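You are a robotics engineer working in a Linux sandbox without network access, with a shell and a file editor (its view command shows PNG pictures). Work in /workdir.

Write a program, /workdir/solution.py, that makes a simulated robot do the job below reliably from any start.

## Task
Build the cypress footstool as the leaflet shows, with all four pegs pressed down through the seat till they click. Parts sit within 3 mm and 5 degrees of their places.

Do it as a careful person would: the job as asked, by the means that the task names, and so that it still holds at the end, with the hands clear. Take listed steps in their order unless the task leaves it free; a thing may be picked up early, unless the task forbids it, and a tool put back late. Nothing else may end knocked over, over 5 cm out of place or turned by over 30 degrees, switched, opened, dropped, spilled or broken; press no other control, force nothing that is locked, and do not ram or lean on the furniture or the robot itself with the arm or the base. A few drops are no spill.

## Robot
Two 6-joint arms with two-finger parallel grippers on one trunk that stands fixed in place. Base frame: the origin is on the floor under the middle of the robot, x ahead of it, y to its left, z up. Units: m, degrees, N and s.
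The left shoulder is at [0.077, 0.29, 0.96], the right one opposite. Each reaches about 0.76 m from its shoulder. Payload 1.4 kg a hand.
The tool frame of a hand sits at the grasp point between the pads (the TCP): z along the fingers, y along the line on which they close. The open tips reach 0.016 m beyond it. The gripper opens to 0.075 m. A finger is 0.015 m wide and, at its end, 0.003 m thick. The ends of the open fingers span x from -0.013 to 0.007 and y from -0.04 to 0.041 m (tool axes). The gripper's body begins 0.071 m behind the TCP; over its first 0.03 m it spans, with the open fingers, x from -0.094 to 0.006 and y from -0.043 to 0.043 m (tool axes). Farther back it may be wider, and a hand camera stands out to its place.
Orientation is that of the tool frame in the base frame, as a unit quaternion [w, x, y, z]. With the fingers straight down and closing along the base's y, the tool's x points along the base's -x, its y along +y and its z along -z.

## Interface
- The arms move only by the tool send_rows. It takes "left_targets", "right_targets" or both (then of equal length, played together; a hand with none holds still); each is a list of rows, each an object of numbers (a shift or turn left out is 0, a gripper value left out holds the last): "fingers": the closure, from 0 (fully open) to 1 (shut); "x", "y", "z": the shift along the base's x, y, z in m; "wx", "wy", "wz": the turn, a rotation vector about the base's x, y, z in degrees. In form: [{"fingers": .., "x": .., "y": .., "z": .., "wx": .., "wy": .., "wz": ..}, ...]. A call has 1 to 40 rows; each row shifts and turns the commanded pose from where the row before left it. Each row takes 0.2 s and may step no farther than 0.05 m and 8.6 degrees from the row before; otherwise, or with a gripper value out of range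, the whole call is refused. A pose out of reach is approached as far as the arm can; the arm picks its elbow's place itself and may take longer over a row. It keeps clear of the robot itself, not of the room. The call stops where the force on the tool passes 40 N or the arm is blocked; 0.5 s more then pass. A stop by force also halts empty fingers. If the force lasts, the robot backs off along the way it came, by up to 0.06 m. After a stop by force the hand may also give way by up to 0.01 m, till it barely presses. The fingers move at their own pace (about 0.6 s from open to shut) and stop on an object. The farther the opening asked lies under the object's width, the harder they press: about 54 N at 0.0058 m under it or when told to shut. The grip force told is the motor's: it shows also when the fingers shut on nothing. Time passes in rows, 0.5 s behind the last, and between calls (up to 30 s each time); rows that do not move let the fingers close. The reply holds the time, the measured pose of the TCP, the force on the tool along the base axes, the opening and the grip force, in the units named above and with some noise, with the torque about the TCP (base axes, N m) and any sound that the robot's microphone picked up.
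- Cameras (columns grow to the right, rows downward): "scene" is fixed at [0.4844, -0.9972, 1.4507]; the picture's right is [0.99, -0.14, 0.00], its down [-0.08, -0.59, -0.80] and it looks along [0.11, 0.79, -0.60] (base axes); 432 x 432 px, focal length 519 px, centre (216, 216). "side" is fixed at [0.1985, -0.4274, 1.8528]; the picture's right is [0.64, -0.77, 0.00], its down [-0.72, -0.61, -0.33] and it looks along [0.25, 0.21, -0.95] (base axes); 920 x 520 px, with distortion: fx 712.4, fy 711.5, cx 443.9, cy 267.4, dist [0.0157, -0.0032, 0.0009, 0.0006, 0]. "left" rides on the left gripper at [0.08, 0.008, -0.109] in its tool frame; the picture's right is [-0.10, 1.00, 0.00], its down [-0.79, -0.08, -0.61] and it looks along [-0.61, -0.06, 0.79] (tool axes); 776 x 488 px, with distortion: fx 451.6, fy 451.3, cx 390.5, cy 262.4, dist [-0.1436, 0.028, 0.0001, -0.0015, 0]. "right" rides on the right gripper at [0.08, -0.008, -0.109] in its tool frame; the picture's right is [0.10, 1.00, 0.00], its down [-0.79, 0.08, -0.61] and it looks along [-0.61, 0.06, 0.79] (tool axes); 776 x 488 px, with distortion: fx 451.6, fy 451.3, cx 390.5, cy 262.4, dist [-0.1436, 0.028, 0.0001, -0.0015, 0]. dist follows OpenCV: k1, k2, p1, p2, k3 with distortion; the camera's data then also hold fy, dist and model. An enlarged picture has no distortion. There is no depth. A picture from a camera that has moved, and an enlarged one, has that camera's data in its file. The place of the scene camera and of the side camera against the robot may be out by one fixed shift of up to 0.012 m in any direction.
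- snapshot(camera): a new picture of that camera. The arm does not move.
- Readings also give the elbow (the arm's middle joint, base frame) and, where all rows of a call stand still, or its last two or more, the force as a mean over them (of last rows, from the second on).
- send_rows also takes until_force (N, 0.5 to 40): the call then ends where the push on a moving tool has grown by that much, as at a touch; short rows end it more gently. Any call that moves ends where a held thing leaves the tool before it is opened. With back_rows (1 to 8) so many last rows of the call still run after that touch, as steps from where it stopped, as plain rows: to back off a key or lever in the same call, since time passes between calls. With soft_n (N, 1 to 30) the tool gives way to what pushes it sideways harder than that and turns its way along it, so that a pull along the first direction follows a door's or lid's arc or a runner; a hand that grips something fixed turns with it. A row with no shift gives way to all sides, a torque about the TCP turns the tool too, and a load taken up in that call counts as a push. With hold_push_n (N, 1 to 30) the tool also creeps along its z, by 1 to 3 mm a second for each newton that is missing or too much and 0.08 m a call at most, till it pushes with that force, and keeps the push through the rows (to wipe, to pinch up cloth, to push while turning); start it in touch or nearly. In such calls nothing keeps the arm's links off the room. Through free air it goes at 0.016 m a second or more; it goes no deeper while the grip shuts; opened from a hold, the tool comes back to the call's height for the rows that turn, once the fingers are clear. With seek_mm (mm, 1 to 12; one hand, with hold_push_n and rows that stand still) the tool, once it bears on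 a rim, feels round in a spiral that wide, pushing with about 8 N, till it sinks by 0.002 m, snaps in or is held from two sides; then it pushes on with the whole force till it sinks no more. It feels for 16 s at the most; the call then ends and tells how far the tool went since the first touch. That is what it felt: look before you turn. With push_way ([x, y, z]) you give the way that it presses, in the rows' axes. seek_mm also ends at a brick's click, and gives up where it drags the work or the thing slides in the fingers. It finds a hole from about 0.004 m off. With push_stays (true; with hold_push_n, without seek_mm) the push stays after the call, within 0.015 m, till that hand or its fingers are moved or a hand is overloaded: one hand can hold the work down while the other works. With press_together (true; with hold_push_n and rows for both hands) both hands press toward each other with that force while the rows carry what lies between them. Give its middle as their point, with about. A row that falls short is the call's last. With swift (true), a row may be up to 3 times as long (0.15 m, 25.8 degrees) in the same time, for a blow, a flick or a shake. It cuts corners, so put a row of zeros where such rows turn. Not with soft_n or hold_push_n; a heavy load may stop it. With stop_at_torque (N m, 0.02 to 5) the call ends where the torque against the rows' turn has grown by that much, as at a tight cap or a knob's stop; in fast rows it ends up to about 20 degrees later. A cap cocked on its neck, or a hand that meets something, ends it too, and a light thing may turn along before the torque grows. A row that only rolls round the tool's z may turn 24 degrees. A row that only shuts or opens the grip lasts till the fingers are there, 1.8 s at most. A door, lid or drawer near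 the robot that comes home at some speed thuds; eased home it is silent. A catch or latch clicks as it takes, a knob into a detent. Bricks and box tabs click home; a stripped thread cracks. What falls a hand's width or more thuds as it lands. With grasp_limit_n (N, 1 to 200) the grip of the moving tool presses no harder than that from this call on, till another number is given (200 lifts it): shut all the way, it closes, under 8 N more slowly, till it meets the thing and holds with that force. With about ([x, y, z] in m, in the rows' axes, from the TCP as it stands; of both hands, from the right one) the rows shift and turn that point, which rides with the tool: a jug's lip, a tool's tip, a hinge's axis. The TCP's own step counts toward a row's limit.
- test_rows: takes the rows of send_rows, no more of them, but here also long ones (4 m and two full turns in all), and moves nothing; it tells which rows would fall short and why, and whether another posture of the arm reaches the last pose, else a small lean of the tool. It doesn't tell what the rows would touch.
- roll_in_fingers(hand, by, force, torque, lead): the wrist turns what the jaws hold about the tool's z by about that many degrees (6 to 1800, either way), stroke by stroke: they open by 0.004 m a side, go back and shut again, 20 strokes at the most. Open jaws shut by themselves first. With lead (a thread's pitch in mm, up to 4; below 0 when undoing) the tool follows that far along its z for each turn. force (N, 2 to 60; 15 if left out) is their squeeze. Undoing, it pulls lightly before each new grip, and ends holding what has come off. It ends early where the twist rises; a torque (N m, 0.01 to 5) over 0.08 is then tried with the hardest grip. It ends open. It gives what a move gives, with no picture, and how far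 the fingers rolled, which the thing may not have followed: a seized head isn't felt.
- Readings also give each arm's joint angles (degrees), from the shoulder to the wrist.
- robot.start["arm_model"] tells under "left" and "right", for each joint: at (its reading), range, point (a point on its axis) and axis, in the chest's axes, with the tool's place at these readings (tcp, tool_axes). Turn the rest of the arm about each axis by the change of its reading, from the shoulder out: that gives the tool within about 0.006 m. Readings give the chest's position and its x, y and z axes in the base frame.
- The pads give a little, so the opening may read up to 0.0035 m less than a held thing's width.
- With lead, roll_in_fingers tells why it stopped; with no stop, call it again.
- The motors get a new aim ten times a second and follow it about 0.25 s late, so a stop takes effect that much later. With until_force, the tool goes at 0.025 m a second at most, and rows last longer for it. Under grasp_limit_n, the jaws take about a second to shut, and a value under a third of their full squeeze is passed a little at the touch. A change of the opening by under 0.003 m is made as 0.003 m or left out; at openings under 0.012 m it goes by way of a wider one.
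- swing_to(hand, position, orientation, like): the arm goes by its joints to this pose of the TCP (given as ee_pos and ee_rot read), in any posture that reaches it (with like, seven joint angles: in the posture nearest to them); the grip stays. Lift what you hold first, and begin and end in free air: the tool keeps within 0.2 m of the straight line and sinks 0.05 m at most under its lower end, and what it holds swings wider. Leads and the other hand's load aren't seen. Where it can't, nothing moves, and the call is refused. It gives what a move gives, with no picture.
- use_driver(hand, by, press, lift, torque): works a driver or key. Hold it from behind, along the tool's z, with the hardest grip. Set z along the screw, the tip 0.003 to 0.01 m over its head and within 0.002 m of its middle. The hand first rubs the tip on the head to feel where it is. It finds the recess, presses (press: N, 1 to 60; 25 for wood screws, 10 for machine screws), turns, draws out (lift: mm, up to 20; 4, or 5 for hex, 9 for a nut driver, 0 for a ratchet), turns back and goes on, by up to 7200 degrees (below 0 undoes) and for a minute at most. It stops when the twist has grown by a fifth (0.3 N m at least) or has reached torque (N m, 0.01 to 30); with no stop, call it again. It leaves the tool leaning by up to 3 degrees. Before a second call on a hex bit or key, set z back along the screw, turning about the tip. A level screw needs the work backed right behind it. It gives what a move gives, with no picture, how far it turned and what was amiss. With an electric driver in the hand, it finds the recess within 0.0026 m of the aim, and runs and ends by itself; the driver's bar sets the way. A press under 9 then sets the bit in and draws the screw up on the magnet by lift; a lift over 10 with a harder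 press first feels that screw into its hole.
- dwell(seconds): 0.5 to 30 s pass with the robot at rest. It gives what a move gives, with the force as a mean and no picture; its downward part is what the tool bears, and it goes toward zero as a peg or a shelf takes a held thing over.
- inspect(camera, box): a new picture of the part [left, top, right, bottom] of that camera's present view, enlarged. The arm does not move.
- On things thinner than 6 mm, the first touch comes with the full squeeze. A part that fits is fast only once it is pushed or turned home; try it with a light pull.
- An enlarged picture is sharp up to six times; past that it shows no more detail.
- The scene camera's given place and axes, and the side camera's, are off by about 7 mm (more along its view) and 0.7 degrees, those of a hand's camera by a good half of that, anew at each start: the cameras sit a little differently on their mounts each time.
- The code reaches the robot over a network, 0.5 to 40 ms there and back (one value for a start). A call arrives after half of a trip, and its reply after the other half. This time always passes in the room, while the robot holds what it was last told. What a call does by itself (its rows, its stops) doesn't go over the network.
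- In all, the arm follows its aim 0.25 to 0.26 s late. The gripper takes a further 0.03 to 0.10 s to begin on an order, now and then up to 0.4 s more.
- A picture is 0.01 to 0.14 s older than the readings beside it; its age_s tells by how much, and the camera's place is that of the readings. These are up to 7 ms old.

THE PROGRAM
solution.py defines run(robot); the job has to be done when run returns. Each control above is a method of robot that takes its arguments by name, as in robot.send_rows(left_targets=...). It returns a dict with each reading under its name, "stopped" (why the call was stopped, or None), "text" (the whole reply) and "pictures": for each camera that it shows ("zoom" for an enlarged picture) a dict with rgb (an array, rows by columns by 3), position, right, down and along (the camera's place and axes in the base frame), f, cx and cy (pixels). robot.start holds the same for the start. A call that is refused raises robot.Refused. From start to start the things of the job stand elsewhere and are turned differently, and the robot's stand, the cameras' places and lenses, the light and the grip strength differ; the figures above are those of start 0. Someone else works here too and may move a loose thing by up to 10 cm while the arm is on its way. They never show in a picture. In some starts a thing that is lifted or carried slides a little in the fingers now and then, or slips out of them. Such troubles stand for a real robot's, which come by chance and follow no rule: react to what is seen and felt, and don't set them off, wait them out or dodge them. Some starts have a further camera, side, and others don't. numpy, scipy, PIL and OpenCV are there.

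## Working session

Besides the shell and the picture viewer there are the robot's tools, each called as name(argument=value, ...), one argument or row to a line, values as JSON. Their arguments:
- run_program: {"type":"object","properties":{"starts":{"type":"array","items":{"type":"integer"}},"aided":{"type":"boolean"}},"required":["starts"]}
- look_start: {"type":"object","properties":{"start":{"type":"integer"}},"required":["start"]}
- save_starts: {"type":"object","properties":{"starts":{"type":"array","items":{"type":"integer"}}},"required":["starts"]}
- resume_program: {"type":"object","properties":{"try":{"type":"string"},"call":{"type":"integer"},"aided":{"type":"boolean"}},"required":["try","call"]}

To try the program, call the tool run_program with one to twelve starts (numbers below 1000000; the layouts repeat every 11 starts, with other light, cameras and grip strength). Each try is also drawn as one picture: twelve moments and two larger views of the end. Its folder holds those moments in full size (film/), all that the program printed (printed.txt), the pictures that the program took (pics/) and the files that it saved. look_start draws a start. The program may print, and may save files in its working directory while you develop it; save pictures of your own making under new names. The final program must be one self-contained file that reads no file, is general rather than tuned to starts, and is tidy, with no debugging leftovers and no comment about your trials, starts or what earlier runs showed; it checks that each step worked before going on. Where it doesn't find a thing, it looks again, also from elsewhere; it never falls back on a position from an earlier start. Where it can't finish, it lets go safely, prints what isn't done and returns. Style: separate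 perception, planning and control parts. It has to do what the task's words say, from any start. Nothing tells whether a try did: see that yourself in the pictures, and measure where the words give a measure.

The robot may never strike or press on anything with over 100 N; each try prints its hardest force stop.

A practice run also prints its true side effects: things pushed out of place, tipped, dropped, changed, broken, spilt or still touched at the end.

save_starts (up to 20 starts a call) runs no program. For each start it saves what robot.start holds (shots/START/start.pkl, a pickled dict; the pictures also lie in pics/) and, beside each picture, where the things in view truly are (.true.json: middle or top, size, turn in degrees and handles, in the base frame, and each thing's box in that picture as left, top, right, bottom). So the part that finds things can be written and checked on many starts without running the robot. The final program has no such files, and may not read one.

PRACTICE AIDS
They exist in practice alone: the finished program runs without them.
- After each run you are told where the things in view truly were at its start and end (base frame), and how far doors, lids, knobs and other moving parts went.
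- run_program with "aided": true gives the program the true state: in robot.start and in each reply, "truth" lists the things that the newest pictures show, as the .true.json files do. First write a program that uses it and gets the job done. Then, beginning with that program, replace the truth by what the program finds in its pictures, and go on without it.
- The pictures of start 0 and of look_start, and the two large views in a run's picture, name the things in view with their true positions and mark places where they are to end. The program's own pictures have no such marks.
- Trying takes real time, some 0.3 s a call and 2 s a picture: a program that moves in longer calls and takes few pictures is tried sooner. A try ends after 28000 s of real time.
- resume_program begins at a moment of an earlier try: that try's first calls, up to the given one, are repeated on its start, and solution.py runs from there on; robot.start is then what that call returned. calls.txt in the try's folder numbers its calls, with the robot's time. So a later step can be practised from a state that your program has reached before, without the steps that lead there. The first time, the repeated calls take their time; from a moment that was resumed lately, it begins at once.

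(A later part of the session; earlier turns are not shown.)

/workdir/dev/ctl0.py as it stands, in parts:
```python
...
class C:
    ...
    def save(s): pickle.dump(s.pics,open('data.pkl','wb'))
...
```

```bash
cd /workdir; cat src/g2_moves.py
```

```text
# ======================================================================================
# Planning, second part: where to build, and which hand takes what where.
# A layout maps bodies to poses; a site is the pose of the finished stool.
# ======================================================================================

STOOL_ROOM = Shape([(STOOL.low, STOOL.high)])
PEG_STARTED = 0.011  # how deep a peg is put into its hole before it is let go
PEG_POSES = np.array([upright(0, 0, PEG_LONG / 2 - PEG_STARTED, yaw) @ pose(turn(X, flip)) for yaw in range(0, 360, 15) for flip in (0, 180)])
LEG_FIT, PART_FIT = (0.0014, 0.8), (0.0025, 2.0)  # m and degrees by which the second leg and other boards may be off
LIFT = 0.022
RISE = {LEG: LIFT, RAIL: 0.064, SEAT: 0.03, PEG: 0.028}  # how far above its place in the stool a part is first brought
LEAST_CLEARANCE, EASY_CLEARANCE = 0.001, 0.012
SKEWS = np.array([pose(turn(X, degrees)) for degrees in (0, 22, -22)])  # the pads square a lying peg that is taken askew
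ASKEW = 0.5  # the cost of that
HAND_OVER = 1.2  # the cost of putting a thing down and taking it again
JIGGLE = 0.012  # more than the rail lets a leg slide along its groove


@dataclass
class Step:
    """A part that still has to go into the stool, with the places (in the stool's frame) that would do."""

    body: Body
    places: list

    def goals(self, site):
        """Pairs of a place's number and a pose of the part there."""
        ways = PEG_POSES if self.body.shape is PEG else [np.eye(4), HALF_TURN]
        return [(k, site @ place @ way) for k, place in enumerate(self.places) for way in ways]


@dataclass
class Move:
    """One arm takes a body to a goal: into the stool if place is given, else to a spot on the table."""

    arm: Arm
    body: Body
    grip: Grip
    goal: np.ndarray
    cost: float
    place: np.ndarray = None

    def tools(self):
        return [self.grip.hover(self.body.pose), self.grip.hover(self.goal), self.goal @ self.grip.tool]


@dataclass
class Drag:
    """One arm hooks its shut fingers into a slot of the seat and draws it over the table."""

    arm: Arm
    body: Body
    hook: np.ndarray  # the tool in the seat's frame
    pull: np.ndarray  # in the seat's frame
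    goal: np.ndarray
    cost: float

    def tools(self):
        return [self.body.pose @ self.hook, self.goal @ self.hook]


@dataclass
class Shove:
    """One arm grips the stool by its seat and slides it through some poses."""

    arm: Arm
    body: Body
    grip: Grip
    goals: list

    def tools(self):
        return [self.grip.hover(self.body.pose), self.goals[-1] @ self.grip.tool]


@dataclass
class Press:
    """One arm pushes a peg home with its shut fingers."""

    arm: Arm
    body: Body
    rotation: np.ndarray
    tip: np.ndarray  # the point of the tool that bears on the peg


class NoPlan(Exception):
    pass


def standing(layout, *without):
    return [(body.shape, where) for body, where in layout.items() if body not in without]


def without_pegs(layout):
    return {body: where for body, where in layout.items() if body.shape is not PEG}


def stretches(poses):
    """How far out each arm, the left and the right, has to reach to some poses."""
    return np.array([np.hypot(poses[..., 0, 3] - SWING_AXIS[0], poses[..., 1, 3] - side * SWING_AXIS[1]) for side in SIDES.values()])


def crowding(clearance):
    return np.inf if clearance < LEAST_CLEARANCE else 0.5 * max(0.0, 1 - clearance / EASY_CLEARANCE)


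@cache
def grip_tables(shape):
    grips = GRIPS[shape]
    return (np.array([grip.tool for grip in grips]), np.array([grip.hover(np.eye(4)) for grip in grips]),
            np.array([grip.cost for grip in grips]))


def grip_reach(arm, shape, poses, rise):
    """For each pose of a part and each grip, the cost of reaching it there, over it and lifted."""
    tools, hovers, _ = grip_tables(shape)
    poses = np.asarray(poses)
    costs = np.full((len(poses), len(tools)), np.inf)
    at, grip = np.nonzero(poses[:, 2, :3] @ tools[:, :3, 2].T < -0.6)
    worst = np.zeros(len(at))
    for frames, lift in ((tools, rise), (hovers, 0.0), (tools, 0.0)):
        reached = poses[at] @ frames[grip]
        reached[:, 2, 3] += lift
        worst = np.maximum(worst, reach_costs(arm, reached))
        at, grip, worst = (column[np.isfinite(worst)] for column in (at, grip, worst))
    costs[at, grip] = worst
    return costs


def grip_crowding(arm, grip, where, obstacles):
    return crowding(arm_clearance(arm, [where @ grip.tool, grip.hover(where)], grip.opening, obstacles))


def cheapest(costs, extra, tries=60):
    """The index and sum for which costs plus a slowly computed extra is least; (None, infinity) if there is none."""
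    best, least = None, np.inf
    for flat in np.argsort(costs, axis=None)[:tries]:
        index = np.unravel_index(flat, costs.shape)
        if costs[index] >= least:
            break
        total = costs[index] + extra(*index)
        if total < least:
            best, least = index, total
    return best, least


def footprints(shape, poses):
    """Points over the outline of a part, on the table, for each of its poses."""
    poses, shares = np.asarray(poses), np.linspace(0, 1, 12)[:, None]
    loops = shape.corners[[[0, 1, 3, 2, 0], [0, 1, 5, 4, 0], [0, 2, 6, 4, 0]]]
    outlines = np.array([np.vstack([a + shares * (b - a) for a, b in zip(loop, loop[1:])]) for loop in loops])
    points = spread_over(poses, outlines[np.abs(poses[:, 2, :3]).argmax(1)])
    points[..., 2] = TABLE + 0.004
    return points


def floor_gaps(shape, poses, obstacles):
    """How far a part at each pose stands from the nearest of the obstacles."""
    poses = np.asarray(poses)
    gaps = clearances(footprints(shape, poses), obstacles).min(1)
    for other, where in obstacles:
        local = np.einsum("nij,ni->nj", poses[:, :3, :3], np.r_[carry(where, other.middle)[:2], TABLE] - poses[:, :3, 3])
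        gaps[((local > shape.low - 0.01) & (local < shape.high + 0.01)).all(1)] = 0
    return gaps


class Planner:
    def __init__(self, arms, table):
        self.arms, self.table = arms, table
        self.spots = {}

    def _edge_costs(self, x, height):
        """What it costs to hold a peg this high and this near to the table's edge, where it would be lost if it slipped."""
        return 2.5 * self.table.brink(x, height)

    def _site_costs(self, sites):
        """The cost of holes that lie near the table's edge, or too far out for a hand to press from straight above."""
        holes = sites[:, None] @ HOLE_PLACES
        far = np.interp(stretches(holes).min(0), (0.48, 0.535, 0.635), (0.0, 0.66, 6.0))
        return (far + self._edge_costs(holes[..., 0, 3], STOOL.high[2])).sum(1)

    def choose_site(self, layout, parts):
        """The site that needs the fewest and easiest moves, and the legs in the order in which to place them."""
        legs, rail, seat, pegs = parts
        grid = itertools.product(np.arange(0.3, 0.58, 0.02), np.arange(-0.4, 0.41, 0.025), range(0, 180, 15))
        sites = [upright(x, y, TABLE, yaw) for x, y, yaw in grid]
        sites += [layout[leg] @ place for leg in legs if layout[leg][2, 2] > 0.99 for place in LEG_PLACES]
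        sites = np.array(sites)
        fixtures = [(body.shape, where) for body, where in layout.items() if body.shape not in GRIPS]
        sites = sites[self.table.holds(footprints(STOOL, sites), 0.005) & (floor_gaps(STOOL, sites, fixtures) > 0.015)]
        outcomes = []
        for tried, (site, order) in enumerate(self._rank(layout, parts, sites)):
            if len(outcomes) >= 5 - tried // 12 and outcomes:
                break
            steps = [Step(leg, [place]) for leg, place in order] + [Step(rail, [RAIL_PLACE]), Step(seat, [SEAT_PLACE])]
            steps = [step for step in steps if not is_at(layout[step.body], site @ step.places[0], *LEG_FIT)]
            try:
                moves = list(self.plan(layout, site, steps + [Step(peg, HOLE_PLACES) for peg in pegs]))
                for hole in site @ np.array(HOLE_PLACES):
                    self.plan_press({}, None, hole)
            except NoPlan:
                continue
            outcomes.append((sum(move.cost for move in moves) + self._site_costs(site[None])[0], site, order))
        if not outcomes:
            raise NoPlan("there is no place to build that the arms can serve")
        return min(outcomes, key=lambda outcome: outcome[0])[1:]

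    def _rank(self, layout, parts, sites):
        """Promising sites, with the legs' places, by a rough cost that looks at reach alone; first some that differ from each other."""
        legs, rail, seat, pegs = parts
        holes = np.stack([[grip_reach(arm, PEG, (sites[:, None] @ hole @ PEG_POSES[::2]).reshape(-1, 4, 4), RISE[PEG])
                           .reshape(len(sites), -1).min(1) for arm in self.arms] for hole in HOLE_PLACES])
        served = np.isfinite(holes.min(1)).all(0)
        sites, holes = sites[served], holes[..., served]
        if len(sites) == 0:
            return []
        takes = [[self._taking(arm, layout, peg, slanted=True).min() for arm in self.arms] for peg in pegs]
        takes = np.minimum(takes, HAND_OVER + 0.2)
        costs = self._site_costs(sites)
        costs += np.min([sum((holes[k] + take[:, None]).min(0) for k, take in zip(order, takes))
                        for order in itertools.permutations(range(4), len(pegs))], 0)

        drag = next(self._drags(layout, seat), None)
        drawn = {**without_pegs(layout), seat: drag.goal} if drag else layout

        def rough(body, place):
            takes = np.array([self._taking(arm, drawn if body is seat else layout, body) for arm in self.arms])
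            puts = np.array([np.minimum(*[grip_reach(arm, body.shape, sites @ place @ way, RISE[body.shape])
                                          for way in (np.eye(4), HALF_TURN)]) for arm in self.arms])
            puts = puts + grip_tables(body.shape)[2]
            detour = min(takes.min(), 1.0) + HAND_OVER * (2 if body is seat else 1)
            cost = np.minimum((puts + takes[:, None]).min((0, 2)), puts.min((0, 2)) + detour) + 1
            return np.where([is_at(layout[body], site @ place, *LEG_FIT) for site in sites] if body in legs else False, 0, cost)

        by_leg = np.array([[rough(leg, place) for place in LEG_PLACES] for leg in legs])
        pairings = np.array([by_leg[0, 0] + by_leg[1, 1], by_leg[0, 1] + by_leg[1, 0]])
        costs += pairings.min(0) + rough(rail, RAIL_PLACE) + rough(seat, SEAT_PLACE)
        for body in [rail, seat, *pegs]:
            costs += HAND_OVER * (floor_gaps(STOOL, sites, [(body.shape, layout[body])]) < 0.015)
        distinct, others = [], []
        for k in np.argsort(costs)[:min(np.isfinite(costs).sum(), 400)]:
            alike = any(norm((sites[k] - sites[other])[:2, 3]) <= 0.035 and abs(wrap(yaw_of(sites[k]) - yaw_of(sites[other]), 180)) <= 20
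                        for other in distinct)
            (others if alike else distinct).append(k)
        ranked = []
        for k in distinct[:12] + others[:20] + distinct[12:30] + others[20:50]:
            order = zip(legs, LEG_PLACES[::-1] if pairings[:, k].argmin() else LEG_PLACES)
            ranked.append((sites[k], sorted(order, key=lambda pair: norm((layout[pair[0]] - sites[k] @ pair[1])[:2, 3]))))
        return ranked

    def plan(self, layout, site, steps):
        """Yields the moves that finish the stool: the steps in their order, each after those that make room."""
        layout, steps = dict(layout), list(steps)
        while steps:
            yield from self._making_room(layout, site, steps)
            choices = [(step, self._direct(layout, site, step)) for step in (steps if steps[0].body.shape is PEG else steps[:1])]
            for step, move in sorted(choices, key=lambda pair: pair[1].cost if pair[1] else np.inf):
                moves, trial = [], dict(layout)
                for _ in range(3):
                    cost = move.cost if move else np.inf
                    if cost < 1.4 + HAND_OVER or not (detour := self._detour(trial, site, step, [], cost)):
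                        break
                    moves += self._done(trial, detour)
                    move = self._direct(trial, site, step)
                if move:
                    break
            else:
                raise NoPlan(f"no hand can bring the {NAMES[step.body.shape]} to its place")
            yield from self._done(layout, moves + [move])
            if step.body.shape is PEG:
                del layout[step.body]
            steps = [Step(other.body, [place for place in other.places if place is not move.place]) for other in steps if other is not step]

    def handiest_turn(self, layout, peg):
        """A peg on end is the same from all sides: its pose, turned so that a hand takes it most easily."""
        options = [layout[peg] @ pose(turn(Z, yaw)) for yaw in range(0, 360, 20)]
        return min(options, key=lambda where: min(self._taking(arm, {**layout, peg: where}, peg).min() for arm in self.arms))

    def way_back(self, layout, arm):
        """Where a hand can put down what it holds: where it took it from, or the nearest spot on the table that is still free."""
        shape, origin, others = arm.load.shape, arm.origin, standing(layout, arm.load)
        if not on_table(shape, origin):
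            return origin
        steps = np.linspace(-0.12, 0.12, 13)
        changes = sorted(itertools.product(steps, steps, range(-60, 61, 20)), key=lambda change: norm(np.multiply(change, [1, 1, 0.002])))
        spots = np.array([pose(turn(Z, yaw) @ origin[:3, :3], origin[:3, 3] + [x, y, 0]) for x, y, yaw in changes])
        tools = spots @ inverse(arm.in_hand)
        free = self.table.holds(footprints(shape, spots), 0.005) & (floor_gaps(shape, spots, others) > 0.003)
        free &= np.isfinite(reach_costs(arm, tools) + reach_costs(arm, raised(tools, LIFT)))
        return next((spot for spot, tool in zip(spots[free], raised(tools[free], LIFT / 2))
                     if arm_clearance(arm, [tool], arm.grip.opening, others) > LEAST_CLEARANCE), origin)

    def uncover(self, layout, stool, step):
        """A slide of the stool over the table, along its legs and then across them, to where a peg that lies under it can be put in."""
        where, peg, others = layout[stool], step.body, standing(layout, stool, step.body)
        core = carry(layout[peg], np.linspace(-0.38, 0.38, 5)[:, None] * Z * PEG_LONG)
        for x, y in sorted(itertools.product(np.linspace(-0.3, 0.3, 13), np.linspace(-0.16, 0.16, 17)), key=norm)[1:]:
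            swept = np.array([where @ shift(x * max(share - 1, 0), y * min(share, 1)) for share in np.linspace(0.1, 2, 20)])
            goal, moved = swept[-1], {**layout, stool: swept[-1]}
            brushed = clearances(core, [(STOOL, passed) for passed in swept]).min() < PEG_THICK / 4
            if brushed or floor_gaps(STOOL, swept, others).min() < 0.005 or not self.table.holds(footprints(STOOL, swept), 0).all():
                continue
            with suppress(NoPlan):
                if self._can_take(moved, peg):
                    shove = self._shove(layout, stool, [swept[9]] * bool(x * y) + [goal])
                    *_, last = self.plan(moved, goal, [step])
                    self.plan_press(moved, peg, goal @ last.place)
                    return shove
        raise NoPlan("a peg lies where no hand can take it")

    def jiggle(self, layout, stool):
        """A slide of the seat to and fro along its grooves, so that a peg finds the hole of a leg that has stayed behind."""
        return self._shove(layout, stool, [layout[stool] @ shift(y=side * JIGGLE) for side in (1, -1)])

    def _shove(self, layout, stool, goals):
        costs = np.array([self._taking(arm, layout, stool) + grip_reach(arm, STOOL, goals, LIFT).max(0) for arm in self.arms])
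        best, _ = cheapest(costs + grip_tables(STOOL)[2],
                           lambda arm, grip: grip_crowding(self.arms[arm], GRIPS[STOOL][grip], goals[-1], standing(layout, stool)))
        if best is None:
            raise NoPlan("no hand can slide the stool")
        return Shove(self.arms[best[0]], stool, GRIPS[STOOL][best[1]], goals)

    def plan_press(self, layout, peg, hole):
        """The way to press a peg home that is the most upright and loads the wrist the least."""
        options = []
        for arm, facing, lean in itertools.product(self.arms, range(0, 360, 15), (0, 6, 12, 18, 24, 30, 36, 42, -8)):
            rotation, tip = pointing(facing, lean), np.array([0.0045 * np.clip(lean / 10, -1, 1), 0, FINGER_REACH])
            tools = np.array([pose(rotation, carry(hole, Z * height) - rotation @ tip) for height in (0.0, PEG_LONG)])
            cost = reach_costs(arm, tools).max() + abs(lean) / 40
            if np.isfinite(cost):
                joints = arm.solve(tools[0])
                cost += norm(joint_give(arm.hand, joints, tip, -4 * Z)[3:]) + np.abs(joints - arm.joints).sum() / 900
            options.append((cost, tools, Press(arm, peg, rotation, tip)))
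        obstacles = standing(layout, peg)
        best, _ = cheapest(np.array([option[0] for option in options]),
                           lambda k: crowding(arm_clearance(options[k][2].arm, raised(options[k][1], 0.016), 0.0, obstacles)))
        if best is None:
            raise NoPlan("no hand can press a peg home")
        return options[best[0]][2]

    @staticmethod
    def _done(layout, moves):
        for move in moves:
            yield move
            layout[move.body] = move.goal

    @staticmethod
    def _built(site, steps):
        """The parts that these steps will have added to the stool."""
        return [(step.body.shape, site @ step.places[0]) for step in steps if step.body.shape is not PEG]

    def _making_room(self, layout, site, steps):
        """Yields the moves that draw the seat near and clear the site, from the top down, as far as there are free spots by now."""
        for k, step in enumerate(steps):
            yield from self._done(layout, self._draw_near(layout, site, step.body, self._built(site, steps[:k])))
        staying = {body: where for body, where in layout.items() if all(body is not step.body for step in steps)}
        for k, step in sorted(enumerate(steps), key=lambda entry: -max(layout[entry[1].body][2, 3], TABLE + 0.07)):
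            later, built = {**staying, step.body: layout[step.body]}, self._built(site, steps[:k])
            if self._in_the_way(later, step.body, built):
                moves = self._detour(layout, site, step, built, np.inf)
                if not moves and self._in_the_way(later, step.body, built[:1]):
                    raise NoPlan(f"the {NAMES[step.body.shape]} cannot be moved out of the way")
                yield from self._done(layout, moves)

    def _in_the_way(self, layout, body, built):
        """Whether a body lies where some parts are to be built, or could not be taken once they are."""
        if not built:
            return False
        if floor_gaps(body.shape, [layout[body]], shadows(built))[0] < 0.008:
            return True
        return not self._can_take(layout, body, built) and self._can_take(layout, body)

    def _can_take(self, layout, body, more=()):
        return any(np.isfinite(self._taking(arm, layout, body, more)).any() for arm in self.arms)

    def _taking(self, arm, layout, body, more=(), slanted=False):
        """For each grip, the cost of taking a body from where it is."""
        return self._taking_askew(arm, layout, body, more, slanted).min(0)

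    @staticmethod
    def _taking_askew(arm, layout, body, more=(), slanted=False):
        """The same for each skew of the hand that will do for this body."""
        grips, where = GRIPS[body.shape], layout[body]
        skews = SKEWS if body.shape is PEG and not on_end(where) else SKEWS[:1]
        costs = grip_reach(arm, body.shape, where @ skews, LIFT)
        costs[1:] += [ASKEW if grip.opening - grip.width > 0.019 else np.inf for grip in grips]
        obstacles = standing(layout, body) + list(more)
        if body.shape is PEG and where[2, 3] > TABLE + PEG_THICK:
            where = raised(where, 0.008)
        for way, k in np.argwhere(np.isfinite(costs)):
            useful = (abs(grips[k].tool[2, 2]) > 0.6 or not slanted) and (way == 0 or costs[way, k] < costs[0, k])
            costs[way, k] += grip_crowding(arm, grips[k], where @ skews[way], obstacles) if useful else np.inf
        return costs

    def _move(self, arm, layout, body, grip_number, *outcome):
        skew = SKEWS[self._taking_askew(arm, layout, body)[:, grip_number].argmin()]
        grip = GRIPS[body.shape][grip_number]
        return Move(arm, body, replace(grip, tool=skew @ grip.tool), *outcome)

    @staticmethod
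    def _putting(arm, site, step, obstacles):
        """For each grip, the cost of putting a part into the stool."""
        shape, goals = step.body.shape, [goal for _, goal in step.goals(site)]
        return [cheapest(costs, lambda goal: grip_crowding(arm, grip, goals[goal], obstacles), 12)[1]
                for grip, costs in zip(GRIPS[shape], grip_reach(arm, shape, goals, RISE[shape]).T)]

    def _direct(self, layout, site, step):
        """The best move that takes a part straight into the stool, if there is one. Holes that are hard for the other hand go first."""
        body, grips = step.body, GRIPS[step.body.shape]
        numbers, goals = zip(*step.goals(site))
        obstacles = standing(layout, body)
        puts = np.array([grip_reach(arm, body.shape, goals, RISE[body.shape]) for arm in self.arms])
        takes = np.array([self._taking(arm, layout, body) if np.isfinite(put).any() else put[0] for arm, put in zip(self.arms, puts)])
        about_turns = [metres < 0.05 and degrees > 170 for metres, degrees in (distance(layout[body], goal) for goal in goals)]
        costs = puts + takes[:, None] + grip_tables(body.shape)[2] + 1 + np.c_[about_turns]
        urgency = 6 * (body.shape is PEG) * (stretches(np.array(goals))[::-1] - 0.45).clip(0)
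        best, cost = cheapest(costs - urgency[..., None],
                              lambda arm, goal, grip: grip_crowding(self.arms[arm], grips[grip], goals[goal], obstacles))
        if best is None:
            return None
        arm, goal, grip = best
        return self._move(self.arms[arm], layout, body, grip, goals[goal], cost + urgency[arm, goal], step.places[numbers[goal]])

    def _spots(self, shape, fallen):
        """Poses on the table at which a part may be put down, and what each grip costs each arm there."""
        if (shape, fallen) not in self.spots:
            rests = [turn(Y, 90)] if shape is PEG else [np.eye(3)]
            if fallen:
                rests += [rotation for rest in FALLEN[shape] for rotation in (rest[:3, :3], rest[:3, :3].T)]
            rests = [shift(*-(rest @ shape.middle) * [1, 1, 0]) @ levelled(shape, pose(rest)) for rest in rests]
            grid = itertools.product(np.arange(0.28, 0.62, 0.025), np.arange(-0.45, 0.46, 0.03 + 0.015 * fallen), range(0, 360, 20))
            spots = (np.array([upright(x, y, 0, yaw) for x, y, yaw in grid])[:, None] @ np.array(rests)).reshape(-1, 4, 4)
            spots = spots[self.table.holds(footprints(shape, spots), 0.03 if shape is PEG else 0.01)]
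            self.spots[shape, fallen] = spots, np.array([grip_reach(arm, shape, spots, LIFT) for arm in self.arms])
        return self.spots[shape, fallen]

    def _detour(self, layout, site, step, built, limit):
        """Moves that leave a part where a hand can take it straight into the stool, once these parts are built."""
        body = step.body
        moves = self._draw_near(layout, site, body, built) or self._hand_over(layout, site, step, built, limit)
        if moves or body.shape is PEG or np.isfinite(limit):
            return moves
        moves = self._hand_over(without_pegs(layout), site, step, built, limit)
        return moves and self._after_clearing(layout, site, moves[0], [(body.shape, moves[0].goal)], 0.016)

    def _after_clearing(self, layout, site, move, needed, gap):
        """A move, after those that take away what lies within a gap of the room it needs; nothing unless all that is pegs."""
        moves, cleared = [], dict(layout)
        blocking = [body for body in layout if body is not move.body and floor_gaps(body.shape, [layout[body]], needed)[0] < gap]
        if any(body.shape is not PEG for body in blocking):
            return []
        for peg in blocking:
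            moves += self._done(cleared, self._hand_over(cleared, site, Step(peg, HOLE_PLACES), [(STOOL_ROOM, site), *needed], np.inf))
        return moves + [move] if len(moves) == len(blocking) else []

    def _hand_over(self, layout, site, step, built, limit):
        """The move, if one costs less than the limit, that puts a part down on a free spot from which it can go into the stool."""
        body, grips = step.body, GRIPS[step.body.shape]
        grip_costs = grip_tables(body.shape)[2]
        takes = np.array([self._taking(arm, layout, body) for arm in self.arms]) + grip_costs / 2
        others = standing(layout, body)
        puts = np.array([self._putting(arm, site, step, built or others) for arm in self.arms]) + grip_costs
        fallen = bool(body.shape is not PEG and layout[body][2, 2] < 0.9)
        spots, reach = self._spots(body.shape, fallen)
        usable = np.flatnonzero(np.isfinite(reach + takes[:, None]).any((0, 2)) & np.isfinite(reach + puts[:, None]).any((0, 2)) | fallen)
        gaps = floor_gaps(body.shape, spots[usable], others + built + [(STOOL_ROOM, site)])
        spots, reach, gaps = spots[usable[gaps > 0.015]], reach[:, usable[gaps > 0.015]], gaps[gaps > 0.015]
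        if len(spots) == 0:
            return []
        for _ in range(2 * fallen):
            onward = (reach + puts[:, None]).min((0, 2)) + HAND_OVER
            puts = np.minimum(puts, (reach + onward[:, None]).min(1) + grip_costs / 2)
        downs, ups = reach + takes[:, None], 2 * reach + puts[:, None]
        for options, obstacles in ((ups, others + built), (downs, others)):
            spot, grip = np.nonzero(np.isfinite(options).any(0))
            blocked = clearances(spread_over(spots[spot] @ grip_tables(body.shape)[0][grip], HAND_CORNERS), obstacles).min(1) < 0.012
            options[:, spot[blocked], grip[blocked]] = np.inf
        costs = downs.min((0, 2)) + ups.min((0, 2)) + 12 * np.maximum(0.045 - gaps, 0)
        costs += 0.5 * np.linalg.norm(spots[:, :2, 3] - layout[body][:2, 3], axis=1)
        costs += (body.shape is PEG) * self._edge_costs(spots[:, 0, 3] - PEG_LONG / 2, 0.06)
        chosen = {}

        def crowding_at(spot):
            extra = 0
            for options, obstacles, weight in ((ups, others + built, 2), (downs, others, 1)):
                chosen[spot], cost = cheapest(options[:, spot], lambda arm, k: weight * grip_crowding(self.arms[arm], grips[k], spots[spot], obstacles), 6)
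                extra += cost - options[:, spot].min()
                if np.isinf(extra):
                    break
            return extra

        best, cost = cheapest(costs, crowding_at, 40)
        if best is None or cost + HAND_OVER + 1 >= limit:
            return []
        arm, grip = chosen[best[0]]
        return [self._move(self.arms[arm], layout, body, grip, spots[best[0]], HAND_OVER + downs[arm, best[0], grip])]

    def _drags(self, layout, seat):
        """Yields, for a seat that no hand can grip, the drags that would change this if no pegs were in the way; the easiest first."""
        if seat.shape is not SEAT or self._can_take(layout, seat):
            return
        where, boards, drags = layout[seat], standing(without_pegs(layout), seat), []
        for arm, (hook, way), length in itertools.product(self.arms, seat_hooks(), (0.06, 0.09, 0.12, 0.15)):
            goal = where @ shift(*way * length)
            tools = np.array([where @ hook, goal @ hook])
            cost = reach_costs(arm, np.vstack([tools, raised(tools, 0.03)])).max() + 3 * length - hook[2, 2]
            drags += [Drag(arm, seat, hook, way * length, goal, cost)] * bool(np.isfinite(cost))
        for drag in sorted(drags, key=lambda drag: drag.cost):
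            if (grip_reach(drag.arm, SEAT, [drag.goal], LIFT)[0] + grip_tables(SEAT)[2]).min() <= 0.75:
                if arm_clearance(drag.arm, drag.tools(), 0.0, boards) >= EASY_CLEARANCE:
                    yield drag

    def _draw_near(self, layout, site, body, built):
        """Moves that drag a seat that is out of reach to where it can be gripped, after taking away the pegs in its way."""
        for drag in self._drags(layout, body):
            swept = [(SEAT, between(layout[body], drag.goal, share)) for share in (0.35, 0.7, 1.0)]
            if floor_gaps(SEAT, [drag.goal], shadows(built))[0] >= 0.02 and (moves := self._after_clearing(layout, site, drag, swept, 0.006)):
                return moves
        return []


@cache
def seat_hooks():
    """Poses of shut fingers in a slot of the seat, each with a way in which they can draw it."""
    hooks = []
    skin, room = hand_skin(0.0)
    slants = [(lean, 0) for lean in (0, 15, 30, 40)] + [(0, side * roll) for roll in (15, 30, 40) for side in (-1, 1)]
    for side, facing, (lean, roll) in itertools.product((-1, 1), range(0, 360, 30), slants):
        rotation = pointing(facing, lean, roll)
        tips = skin @ rotation.T
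        tips = tips[tips[:, 2] < tips[:, 2].min() + 0.015]
        middle = (tips.min(0) + tips.max(0)) / 2
        for x, way in ((0.0, side * Y), (-0.02, -X), (0.02, X)):
            hook = pose(rotation, (x - middle[0], side * (SLOT_INNER + SLOT_OUTER) / 2 - middle[1], SEAT_THICK - 0.012 - tips[:, 2].min()))
            if rotation[:, 2] @ way < 0.1 and (clearances(carry(hook, skin), [(SEAT, np.eye(4))]) >= room).all():
                hooks.append((hook, way))
    return hooks
```

```bash
cd /workdir; sed -n '9,40p;222,323p' runs/030_start110/log.txt | grep -v "^   [0-9]" | cut -c1-200; grep -n "^take\|^put_down\|^fit_in\|^= site" runs/030_start110/log.txt | head -16 | cut -c1-150
```

```text
 look 6 iclr 1.9s S 0.99/399 L 0.91/406 L 0.95/237 B 0.98/317 R 0.97/214 tool l[-7.0 8.6 2.4] 2.3 s[16 13 14] r[-4.1 4.9 2.5] 2.2 s[16 13 14]
 look 6 iclr 1.8s S 0.99/398 L 0.90/406 L 0.95/238 B 0.98/317 R 0.97/214 P 0.98/74 P 0.97/60 P 0.94/66 P 0.97/55 tool
 look 6 iclr 1.3s  tool
= site [440.0 -400.0 740.0] y60.0 t0.0 built 0   
park left    
take right leg [440.3 -440.1 740.0] y129.5 t0.0  
 look 10 rl 0.6s L 0.89/369 d[-0.2 -0.3 0.0] 0.2 tool l[1.4 3.9 -0.8] 0.4 s[4 4 3] r[2.7 0.3 -0.2] 0.6 s[6 7 8]
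 look 13 r 0.4s L 0.91/128 d[0.6 0.2 0.1] 0.1 tool r[-0.7 -0.5 -0.6] 0.2 s[3 3 3]
put_down right  
 look 20 ri 0.8s L* 0.91/199 d[-0.2 4.8 -1.3] 0.7 tool r[0.1 3.5 -1.9] 0.6 s[4 4 4]
let_go right  
 look 25 r 0.2s L 0.96/138 d[-0.3 -0.8 0.0] 0.1 tool r[-0.4 -1.4 -0.3] 0.2 s[3 3 3]
== step at call 25 62s 23:15:27
= site [439.2 -400.4 740.0] y60.1 t0.0 built 1 leg[-0.0 0.0 0.0] y-0.0 t0.0   
park left    
 look 28 il 0.7s S 0.97/325 L 0.86/101 L 0.94/119 B 0.96/152 R 0.89/65 P 1.00/14 P 1.00/15 P 1.00/16 P 1.00/14 tool l[-0.9 0.4 -1.1] 0.4 s[2 2 3]
take right leg [506.2 -151.3 740.0] y81.8 t0.0  
== step at call 206 283s 23:23:19
withdraw left 
withdraw right 
survey 
park left   
park right   
 look 213 iclr 1.4s B 0.95/248 P 0.93/61 P 0.74/47 S 0.95/602 tool l[-0.8 1.2 -0.1] 0.5 s[3 3 3] r[-0.6 -0.0 1.3] 0.5 s[3 2 3]
search 
park left    
 look 216 r 0.3s  tool r[2.2 -0.0 0.3] 0.5 s[3 2 2]
park left    
 look 218 r 0.3s  tool r[1.2 0.6 0.2] 0.3 s[2 2 2]
park left    
 look 221 r 0.3s p 0.42/4 tool r[0.8 -0.2 -0.1] 0.4 s[3 2 2]
 look 221 r 0.1s p 0.00/4 P 1.00/24 d[-0.1 0.1 0.4] 0.0 tool
= site [439.7 -399.3 740.0] y60.3 t0.0 built 4  {0} 
park right    
take left peg [485.5 245.9 746.0] y176.3 t89.9  
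 look 224 l 0.2s P 1.00/39 d[-0.9 -0.5 -0.0] 0.3 tool l[1.6 1.6 3.2] 0.3 s[4 5 5]
 look 227 l 0.2s P 0.97/39 tool
put_down left  
 look 234 l 0.2s P* 1.00/15 d[-0.3 -0.5 -1.3] 0.5 tool
let_go left  
 look 240 l 0.2s P 1.00/39 tool l[0.1 0.1 0.6] 0.1 s[4 5 5]
== step at call 240 337s 23:24:50
= site [439.7 -399.3 740.0] y60.3 t0.0 built 4  {0} 
park left    
 look 243 il 0.5s B 0.95/195 P 0.98/38 P 1.00/13 S 0.98/126 P 0.70/14 tool l[1.9 -0.8 -1.0] 0.2 s[3 2 3]
take right peg [532.5 180.0 746.0] y-120.0 t90.0  
 look 245 r 0.0s  tool
 look 248 r 0.0s  tool
fit_in right   
 look 260 ri 1.0s P* 0.88/24 d[-2.7 -1.1 -5.7] 1.2 S 0.92/346 tool r[0.4 0.5 0.9] 0.5 s[2 4 4]
 look 265 ri 1.0s P* 0.86/29 d[0.1 -0.4 -3.2] 0.9 b 0.58/12 S 0.91/323 tool r[-0.3 -0.6 0.1] 0.3 s[1 2 2]
let_go right  
 look 274 ric 0.9s b 0.55/22 P 0.96/51 d[-0.7 0.3 -1.3] 0.8 S 0.91/386 tool r[0.4 0.3 -0.3] 0.2 s[2 3 3]
== step at call 274 383s 23:26:14
= site [439.5 -399.2 740.0] y60.4 t0.0 built 4 {1: 23.9} {0} 
park left    
press   stool [439.5 -399.2 740.0] y60.4 t0.0 
 look 276 r 0.3s S 0.82/297 tool r[0.7 1.0 0.6] 0.3 s[3 3 4]
 look 278 r 0.3s S 0.90/267 tool r[-0.4 -0.7 0.2] 0.1 s[2 2 2]
== step at call 289 404s 23:26:52
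12:= site [440.0 -400.0 740.0] y60.0 t0.0 built 0   
15:take right leg [440.3 -440.1 740.0] y129.5 t0.0  
25:put_down right  
35:= site [439.2 -400.4 740.0] y60.1 t0.0 built 1 leg[-0.0 0.0 0.0] y-0.0 t0.0   
39:take right leg [506.2 -151.3 740.0] y81.8 t0.0  
50:fit_in right   
63:= site [439.5 -399.8 740.0] y60.1 t0.0 built 2 leg[0.3 -0.0 0.1] y-0.0 t0.0 leg[-0.3 -0.0 0.1] y-0.1 t0.0   
67:take right rail [505.2 -254.5 740.0] y151.8 t0.0  
77:fit_in right   
93:= site [439.5 -399.6 740.0] y60.1 t0.0 built 3 leg[0.2 -0.0 0.0] y0.0 t0.0 leg[-0.3 0.1 0.0] y-0.2 t0.0 rail[-0.1 -1.2 1.0] y0.1 t1.4   
96:take right seat [510.1 36.3 740.0] y97.5 t0.0  
107:fit_in right   
121:= site [439.9 -399.6 740.0] y60.1 t0.0 built 3 seat[0.6 -1.1 0.1] y-0.1 t0.1 leg[0.1 -0.0 -0.0] y-0.1 t0.0 leg[-0.2 0.1 -0.0] y-0.2 t0.1 rail[-0.2
124:take right seat [441.5 -400.2 868.0] y60.0 t0.0  
134:fit_in right   
149:= site [438.8 -399.1 740.0] y60.4 t0.0 built 4 leg[-0.3 -0.6 -0.0] y-0.3 t0.0 leg[-0.2 -1.1 0.0] y-0.5 t0.0 rail[-0.5 -0.4 0.5] y-0.9 t0.5 seat[0.
```

```bash
cd /workdir; cat src/g1_space.py | sed -n '1,110p;215,315p'; cat src/g3_stool.py
```

```text
# ======================================================================================
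# Planning, first part: room to move, ways through it, and grips.
# ======================================================================================

AMPLE = 0.03  # clearances are not told apart beyond this
RIGHTING = 4.0  # the cost of the grips that serve to stand a fallen board up
LEAST_ROOM, EASY_ROOM = 4.0, 16.0  # degrees to the end of a joint's range


def clearances(points, obstacles):
    """How far each point is from the nearest of some (shape, pose) pairs, up to twice what is ample."""
    columns = np.ascontiguousarray(points.reshape(-1, 3).T)
    squares = np.full(columns.shape[1], (2 * AMPLE) ** 2)
    if len(obstacles) and len(squares):
        corners = spread_over(np.array([where for _, where in obstacles]), np.array([shape.corners for shape, _ in obstacles]))
        lows, highs = corners.min(1) - 2 * AMPLE, corners.max(1) + 2 * AMPLE
        for k in np.flatnonzero(((lows < columns.max(1)) & (highs > columns.min(1))).all(1)):
            shape, where = obstacles[k]
            near = np.flatnonzero(((columns > lows[k, :, None]) & (columns < highs[k, :, None])).all(0))
            local = where[:3, :3].T @ (columns[:, near] - where[:3, 3:])
            outside = np.maximum(np.maximum(shape.boxes[:, 0, :, None] - local, local - shape.boxes[:, 1, :, None]), 0)
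            squares[near] = np.minimum(squares[near], (outside ** 2).sum(1).min(0))
    return np.sqrt(squares).reshape(points.shape[:-1])


def shadows(obstacles):
    """The same obstacles, let down to the table."""
    return [(shape, pose(where[:3, :3], (*where[:2, 3], TABLE))) for shape, where in obstacles]


@cache
def hand_skin(opening):
    """Points on a hand, in the tool frame, and the room that each needs."""
    groups = [(lump_points(finger_lumps(opening), 0.011), 0.003), (lump_points(palm_lumps(opening), 0.02), 0.007),
              (lump_points(CAMERA_LUMPS + MOTOR_LUMPS, 0.026), 0.008)]
    return np.vstack([points for points, _ in groups]), np.concatenate([np.full(len(points), room) for points, room in groups])


@cache
def outer_skin(shape):
    return lump_points([box_lump(shape.low, shape.high)], 0.014)


HAND_CORNERS = np.array([(x, side * y, z) for x, y, z in ((0.108, 0.02, -0.107), (0.008, 0.04, -0.058), (-0.096, 0.04, -0.058))
                         for side in (-1, 1)])
ARM_SKINS = {link: lump_points([ARM_LUMPS[link]], 0.05) for link in (2, 3)}
HAND_BLOCK = Shape([[(-0.096, -0.06, -0.2), (0.01, 0.06, FINGER_REACH)], [(0.0, -0.02, -0.14), (0.108, 0.02, -0.107)]])
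ARM_BLOCKS = {link: Shape([[corners[0, 0, 0], corners[1, 1, 1]]]) for link, corners in ARM_LUMPS.items()}


def arm_obstacles(arm, joints=None):
    links = arm.links(joints)
    return [(HAND_BLOCK, links[-1])] + [(block, links[link]) for link, block in ARM_BLOCKS.items()]


def link_clearances(links, obstacles):
    """The clearance of the forearm and the wrist, for each of some postures."""
    points = np.concatenate([spread_over(links[link], skin) for link, skin in ARM_SKINS.items()], -2)
    return clearances(points, obstacles).min(-1) - 0.01


def arm_clearance(arm, tools, opening, obstacles):
    """The least clearance of an arm with its tool at these poses. The fingers may touch the table."""
    skin, room = hand_skin(opening)
    points = spread_over(np.asarray(tools), skin)
    above = np.where(room > 0.005, points[..., 2] - TABLE - room, np.where(points[..., 2] < TABLE - 0.001, -1, AMPLE))
    least = min(np.minimum(clearances(points, obstacles) - room, above).min(), AMPLE)
    return least if least < 0 else min(least, link_clearances(arm.links(arm.solve(tools)), obstacles).min())


def reach_costs(arm, tools):
    """Nothing for poses that the arm reaches with ease, infinite for those that it does not reach."""
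    joints = arm.solve(tools)
    room = arm.room(joints)
    return np.where(room < LEAST_ROOM, np.inf, 0.5 * np.clip(1 - room / EASY_ROOM, 0, 1) + 0.3 * arm.failures_near(joints) ** 2)


class WayFinder:
    """Finds ways through the joints' space on which an arm keeps clear, and its load stays low over the bare table."""

    def __init__(self, arm, goal, obstacles, table, opening):
        self.arm, self.obstacles, self.table = arm, obstacles, table
        self.skin, self.room = hand_skin(round(opening, 3))
        self.probes = np.vstack([HAND_CORNERS, Z * FINGER_REACH])
        if arm.load is not None:
            load = carry(arm.in_hand, outer_skin(arm.load.shape))
            self.probes = np.vstack([self.probes, load[-8:], load[:-8:len(load) // 10]])
            self.skin, self.room = np.vstack([self.skin, load]), np.r_[self.room, np.full(len(load), 0.002)]
        self.ends = np.array([arm.joints, goal])
        self.end_tools = arm.links(self.ends)[-1]
        self.end_gaps = self._clearance(self.ends)

    def search(self):
        """The corners of the way, as joint readings; None if there is none."""
        if self.arm.load is None and self._passable(*self.ends, 0.025):
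            return self.ends[1:]
        corners = self._corners()
        for wanted, cramped in ((0.025, False), (0.014, False), (0.006, False), (0.006, True)):
            stops = np.vstack([self.ends, corners[self._is_clear(corners, wanted)][:90]])
            if cramped:
                stops = np.vstack([stops[:60], *(self._exits(end, wanted) for end in self.ends)])
            costs, passed = self._costs(stops), set()
            for _ in range(700):
                lengths, before = dijkstra(costs, indices=1, return_predecessors=True)
                if np.isinf(lengths[0]):
                    break
                way = [0]
                while way[-1] != 1:
                    way.append(before[way[-1]])
                for first, second in zip(way, way[1:]):
        if arm.room(joints) >= LEAST_ROOM:
            blocked = (clearances(lines, arm_obstacles(arm, joints)).min(1) < 0.015).mean()
            gaps = np.linalg.norm(arm_points(arm, joints)[:, None] - np.reshape(busy, (-1, 3)), axis=2).min(1, initial=1.0)
            options.append((blocked + 6 * (0.3 - gaps).clip(0).sum() + askance + np.abs(joints - arm.joints).sum() / 1500, joints))
    return min(options, key=lambda option: option[0])[1]


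def choose_viewpoint(arm, target, obstacles, low=False):
    """Joint readings at which a hand's camera looks closely at a spot on the table; None if there are none."""
    outward = heading(target - [SWING_AXIS[0], SIDES[arm.hand] * SWING_AXIS[1], 0])
    stands = itertools.product((0.06, 0.09), (0.14, 0.18)) if low else itertools.product((0.2, 0.24, 0.16), (0.06, 0.12, 0.18))
    for (height, away), aside in itertools.product(stands, (0, 25, -25, 50, -50, 75, -75)):
        tool = camera_aimed(target + Z * height - away * turn(Z, outward + aside)[:, 0], target)
        if arm.room(arm.solve(tool)) >= LEAST_ROOM and arm_clearance(arm, [tool], FULL_OPENING, obstacles) > 0.02:
            return arm.solve(tool)
    return None


def choose_retreat(arm, obstacles):
    """The pose to which a hand can go straight that leaves the table the farthest below it."""
    tool, options = arm.tool.pose, []
    inward = unit(np.array([SWING_AXIS[0], SIDES[arm.hand] * SWING_AXIS[1], tool[2, 3]]) - tool[:3, 3])
    least = min(arm_clearance(arm, [tool], round(arm.opening, 3), obstacles), 0.008) - 0.002
    least_room = np.clip(arm.room(arm.joints) - 1, 0, LEAST_ROOM)
    for way, length in itertools.product((Z, Z + 0.5 * inward, Z - tool[:3, 2], Z - 0.5 * inward), (0.16, 0.12, 0.08, 0.04)):
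        tools = np.array([shift(*way / way[2] * length * share) @ tool for share in np.linspace(0.1, 1, 10)])
        if tools[-1, 2, 3] < 1.0 and arm.room(arm.solve(tools)).min() > least_room:
            if arm_clearance(arm, tools, round(arm.opening, 3), obstacles) >= least:
                options.append((length - 0.01 * norm(way[:2]), tools[-1]))
    return max(options, key=lambda option: option[0], default=(0, tool))[1]


def choose_vantage(arm, body, grip, obstacles):
    """A pose from which to see a peg from above before taking it at a slant; None if the grip needs none or has none."""
    hover = grip.hover(body.pose)
    if body.shape is PEG and hover[2, 0] < -0.4:
        for degrees, height in itertools.product((30, 20, 10), (0.03, 0.015, 0.05)):
            tool = shift(*body.middle + Z * height) @ pose(turn(hover[:3, 1], degrees)) @ shift(*-body.middle) @ hover
            if arm.room(arm.solve(tool)) >= LEAST_ROOM and arm_clearance(arm, [tool], grip.opening, obstacles) > 0.012:
                return tool
    return None


@dataclass
class Grip:
    tool: np.ndarray  # in the part's frame
    width: float
    opening: float
    back_off: float  # along the fingers, till they are well clear of the part
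    cost: float

    def hover(self, where):
        return where @ self.tool @ shift(z=-self.back_off)


def pinches(shape, tip, up, closing, width, opening, depth, leans, cost=0.0):
    """Grips from above with the fingers' lowest corner at tip, this deep under the part's top, camera on either side."""
    grips = []
    for side, lean in itertools.product((1, -1), leans):
        rotation = np.c_[np.cross(side * closing, -up), side * closing, -up] @ turn(Y, -lean)
        place = tip + up * 0.007 * abs(math.sin(math.radians(lean))) - rotation[:, 2] * FINGER_REACH
        awkward = max(lean - 15, -lean, 0) / 70
        grip = Grip(pose(rotation, place), width, opening, (depth + 0.022) / math.cos(math.radians(lean)), cost + awkward)
        skin, room = hand_skin(opening)
        if (clearances(carry(grip.tool, skin), [(shape, np.eye(4))]) >= room).all():
            grips.append(grip)
    return grips


def make_grips():
    leans = (-12, 0, 12, 22, 32, 40)
    leg = pinches(LEG, Z * (LEG_HIGH - 0.046), Z, X, LEG_THICK, 0.055, 0.046, leans)
    for y in (-0.04, 0.04):
        leg += pinches(LEG, Y * y + Z * (LEG_HIGH - 0.034), Z, X, LEG_THICK, 0.055, 0.034, leans, 0.35)
    for side in (-1, 1):
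        horn, width = Y * side * (LEG_WIDE + LEG_NOTCH) / 4 + Z * LEG_HIGH, (LEG_WIDE - LEG_NOTCH) / 2
        for up in (X, -X):
            leg += pinches(LEG, horn - Z * 0.012 - up * 0.008, up, Y, width, 0.07, 0.019, (0, 15, 28), RIGHTING)
            slanted = pinches(LEG, horn - Z * 0.02 - up * 0.008, up, Y, width, 0.07, 0.019, (45,), RIGHTING)
            leg += [grip for grip in slanted if grip.tool[2, 2] < 0]
    leg += [grip for up in (Y, -Y) for grip in pinches(LEG, up * 0.02 + Z * 0.08, up, X, LEG_THICK, 0.055, 0.05, (0, 45), RIGHTING)]
    rail = [grip for up in (Y, -Y) for grip in pinches(RAIL, Z * RAIL_HIGH / 2 - up * 0.007, up, Z, RAIL_HIGH, 0.062, 0.016,
                                                       (0, 15, 28, 45), RIGHTING)]
    for x in (0, -0.025, 0.025, -0.05, 0.05):
        rail += pinches(RAIL, X * x + Z * (RAIL_HIGH - 0.026), Z, Y, RAIL_THICK, 0.05, 0.026, leans, 6 * abs(x))
    seat = []
    for x in (0, -0.012, 0.012, -0.024, 0.024):
        seat += pinches(SEAT, X * x + Z * 0.004, Z, Y, 2 * SLOT_INNER, 0.055, 0.018, leans, 10 * abs(x))
    bottom = X * (PEG_THICK / 2 - 0.0003)
    peg = []
    for opening, cost in ((0.032, 0.0), (0.022, 0.2)):
        peg += pinches(PEG, bottom, -X, Y, PEG_THICK, opening, PEG_THICK, (0, 15, 28), cost)
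        for end in (-1, 1):
            slanted = pinches(PEG, bottom + Z * end * 0.008, -X, Y, PEG_THICK, opening, PEG_THICK, (45,), cost - 0.4)
            peg += [grip for grip in slanted if grip.tool[2, 2] * end < 0]
    peg += pinches(PEG, bottom, -X, Z, PEG_LONG, 0.058, PEG_THICK, (0, 15, 28, 38), 0.4)
    stool = [replace(grip, tool=SEAT_PLACE @ grip.tool) for grip in seat[:len(seat) // 5]]
    return {LEG: leg, RAIL: rail, SEAT: seat, PEG: peg, STOOL: stool}


GRIPS = make_grips()
# ======================================================================================
# Planning, third part: how far the stool has come.
# ======================================================================================

SEAT_FIT = 0.0013  # how far the holes of the seat may be from those of the legs
LENIENCY = (1.0, 1.0, 1.25, 1.5, 1.75)  # by the number of times that a board has been put in


def laid_over(start, points, targets):
    """The upright pose near start that brings points (in its frame) nearest to their targets."""
    points = carry(start, points)
    here, there = points - points.mean(0), targets - targets.mean(0)
    yaw = heading([(here * there)[:, :2].sum(), np.cross(here, there)[:, 2].sum()])
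    return upright(*targets.mean(0)[:2], 0, yaw) @ shift(*-points.mean(0)[:2]) @ start


def peg_depth(peg, hole):
    """How far a peg's lower end is down a hole; None if it does not stand in it."""
    local = inverse(hole) @ peg.pose
    depth = PEG_LONG / 2 - local[2, 3]
    return depth if abs(local[2, 2]) > 0.93 and norm(local[:2, 3]) < 0.005 and -0.001 < depth < 0.05 else None


class Progress:
    """Where the stool is built, and what is in it so far."""

    def __init__(self, site, order):
        self.site, self.order = site, order
        self.built = {}  # the boards that are in, with their places
        self.attempts = {}  # how often each body has been put in
        self.stool = None  # the four boards as one body, once they are all in
        self.pressed = set()  # the numbers of the holes whose pegs are home
        self.balked = None  # the number of the hole whose peg has just failed to click

    def is_void(self, bodies):
        """Whether the legs for which this site was chosen have been lost from sight before one of them stood on it."""
        return self.stool is None and not any(leg in bodies for leg in self.built) and any(leg not in bodies for leg, _ in self.order)

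    def frame(self, shape):
        """The stool's frame as it matters to the next part of this shape."""
        if self.stool is not None:
            return facing_like(self.stool.pose, self.site)
        poses, places = [facing_like(body.pose, self.site) for body in self.built][:2], list(self.built.values())[:2]
        if len(poses) < 2:
            return levelled(LEG, poses[0]) @ inverse(places[0]) if poses else self.site
        half_span = 0.01 if shape is RAIL else HOLE_SPAN / 2
        marks = np.array([(0, side * half_span, LEG_HIGH) for side in (-1, 1)])
        return laid_over(self.site, *(np.vstack([carry(where, marks) for where in frames]) for frames in (places, poses)))

    def review(self, bodies):
        """Finds which boards are in their places."""
        legs = [(body, place) for body in [*self.built, *bodies] for place in LEG_PLACES
                if body in bodies and body.shape is LEG and is_at(body.pose, self.site @ place, 0.012, 5) and body.pose[2, 2] > 0.999]
        self.built = dict(legs[:1])
        bridged = any(body.shape is RAIL and body.middle[2] > TABLE + 0.09 and body.pose[2, 2] > 0.9 for body in bodies)
        for shape in (LEG, RAIL, SEAT) if legs else ():
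            step = self._next_board(bodies, shape)
            if not step or not self._fits(step.body, self.frame(shape) @ step.places[0], bridged):
                break
            self.built[step.body] = step.places[0]
        self.site = levelled(STOOL, self.frame(SEAT))

    def _fits(self, body, wanted, bridged):
        leniency = LENIENCY[min(self.attempts.get(body, 0), len(LENIENCY) - 1)]
        if body.shape is SEAT:
            return miss(facing_like(body.pose, wanted), wanted, seat_holes()) < SEAT_FIT * leniency
        metres, degrees = LEG_FIT if body.shape is LEG and not bridged else PART_FIT
        return is_at(body.pose, wanted, min(metres * leniency, PART_FIT[0]), min(degrees * leniency, PART_FIT[1]))

    def _next_board(self, bodies, shape):
        places = {LEG: [place for place in LEG_PLACES if not any(place is used for used in self.built.values())],
                  RAIL: [RAIL_PLACE], SEAT: [SEAT_PLACE]}[shape]
        return next((Step(body, places) for body in bodies if body.shape is shape and body not in self.built), None)

    def holes(self):
        return [self.frame(PEG) @ place for place in HOLE_PLACES]

    def filling(self, pegs):
        """Which loose peg stands in which hole, by the hole's number."""
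        return {k: peg for k, hole in enumerate(self.holes()) for peg in pegs if k not in self.pressed and peg_depth(peg, hole) is not None}

    def is_barred(self, number, peg):
        """Whether a peg that would not click stands on top of a leg that can still slide along its groove."""
        pinned = any(k // 2 == number // 2 for k in self.pressed)
        return self.balked == number and not pinned and peg_depth(peg, self.holes()[number]) < PEG_LOOSE - 0.001

    def steps(self, bodies):
        """What is still to be put in, in the leaflet's order."""
        free = [place for k, place in enumerate(HOLE_PLACES) if k not in self.pressed]
        pegs = [Step(body, free) for body in bodies if body.shape is PEG]
        if self.stool is not None:
            return pegs
        legs = [Step(leg, [place]) for leg, place in self.order] if not self.built else [self._next_board(bodies, LEG)]
        return [step for step in legs + [self._next_board(bodies, shape) for shape in (RAIL, SEAT)] if step] + pegs
```

```bash
cd /workdir; for f in runs/0{16,19,21,27,28,29,30}_*/log.txt runs/02[2-6]*/log.txt; do n=$(grep -c "^shove" $f); [ $n -gt 0 ] && { echo "$f $n"; grep -A22 "^shove" $f | grep "until_force': 20" | grep -v " n[1-5] " | cut -c1-120; }; done; ls runs/030_start110/pics | awk -F_ '$1>=397 && $1<=404' | grep png
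```

```text
runs/021_start57/log.txt 4
   384 516s r n7 cmd[-26.1 15.7 1.6] 0.3d got[-16.6 14.1 2.3] F[3 -2 3] w35.7 g57 {'until_force': 20.0}   
   403 536s r n6 cmd[26.0 -14.0 2.3] 0.6d got[17.3 -13.4 2.8] F[-2 1 -2] w35.7 g57 {'until_force': 20.0}   
   422 555s r n6 cmd[-25.9 13.7 1.8] 0.3d got[-19.5 12.4 1.7] F[0 -2 -1] w35.7 g58 {'until_force': 20.0}   
   442 574s r n6 cmd[0.9 29.6 1.8] 0.3d got[1.8 26.0 1.5] F[-1 -4 -1] w35.7 g58 {'until_force': 20.0}   
runs/028_start86/log.txt 2
   254 352s r n21 cmd[10.0 6.6 2.0] 0.3d got[12.5 7.7 1.0] F[1 0 -2] w35.7 g58 {'until_force': 20.0}   
   398 548s r n21 cmd[10.5 5.6 2.0] 0.2d got[12.6 5.6 0.5] F[2 0 -2] w35.7 g58 {'until_force': 20.0}   
runs/030_start110/log.txt 2
   302 431s r n40 cmd[97.0 171.2 2.1] 0.7d got[87.3 162.8 6.3] F[-3 -4 4] w35.8 g53 {'until_force': 20.0}   
   303 433s r n8 cmd[2.2 4.0 0.2] 0.1d got[6.2 9.0 -1.0] F[-0 0 5] w35.8 g54 {'until_force': 20.0}   
   392 558s r n40 cmd[-60.8 -145.3 1.6] 0.5d got[-55.0 -135.4 5.6] F[3 3 4] w35.8 g53 {'until_force': 20.0}   
   393 560s r n6 cmd[1.9 5.1 0.0] 0.0d got[-1.8 1.1 -0.1] F[-1 1 -0] w35.8 g53 {'until_force': 20.0}   
runs/025_start66/log.txt 1
   412 572s r n6 cmd[28.0 0.6 2.2] 0.5d got[15.4 -0.5 2.1] F[-5 -0 -0] w35.9 g53 {'until_force': 20.0}   
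   413 574s r n10 cmd[-42.2 1.8 -0.2] 2.7d got[-19.5 2.3 2.9] F[3 1 6] w35.9 g54 {'until_force': 20.0}   
runs/026_start61/log.txt 1
   381 484s r n24 cmd[10.6 -1.2 2.2] 0.2d got[8.0 -0.6 0.4] F[-0 1 3] w35.7 g56 {'until_force': 20.0}   
398_right.png
399_zoom.png
400_zoom.png
403_right.png
```

```bash
cd /workdir; ls runs/030_start110/pics | awk -F_ '$1>=383 && $1<=412' | grep png | tr '\n' ' '; python - <<'E'
from PIL import Image
import glob
d='/workdir/runs/030_start110/pics/'
fs=[d+x for x in ['398_right.png','399_zoom.png','400_zoom.png','403_right.png']]
W=640
ims=[Image.open(f).convert('RGB') for f in fs]
ims=[i.resize((W,int(i.height*W/i.width))) for i in ims]
H=max(i.height for i in ims)
o=Image.new('RGB',(2*W,2*H))
for k,i in enumerate(ims): o.paste(i,((k%2)*W,(k//2)*H))
o.save('/workdir/view/m1.png')
E
```

```text
388_right.png 389_zoom.png 391_right.png 392_zoom.png 398_right.png 399_zoom.png 400_zoom.png 403_right.png 405_right.png 
```

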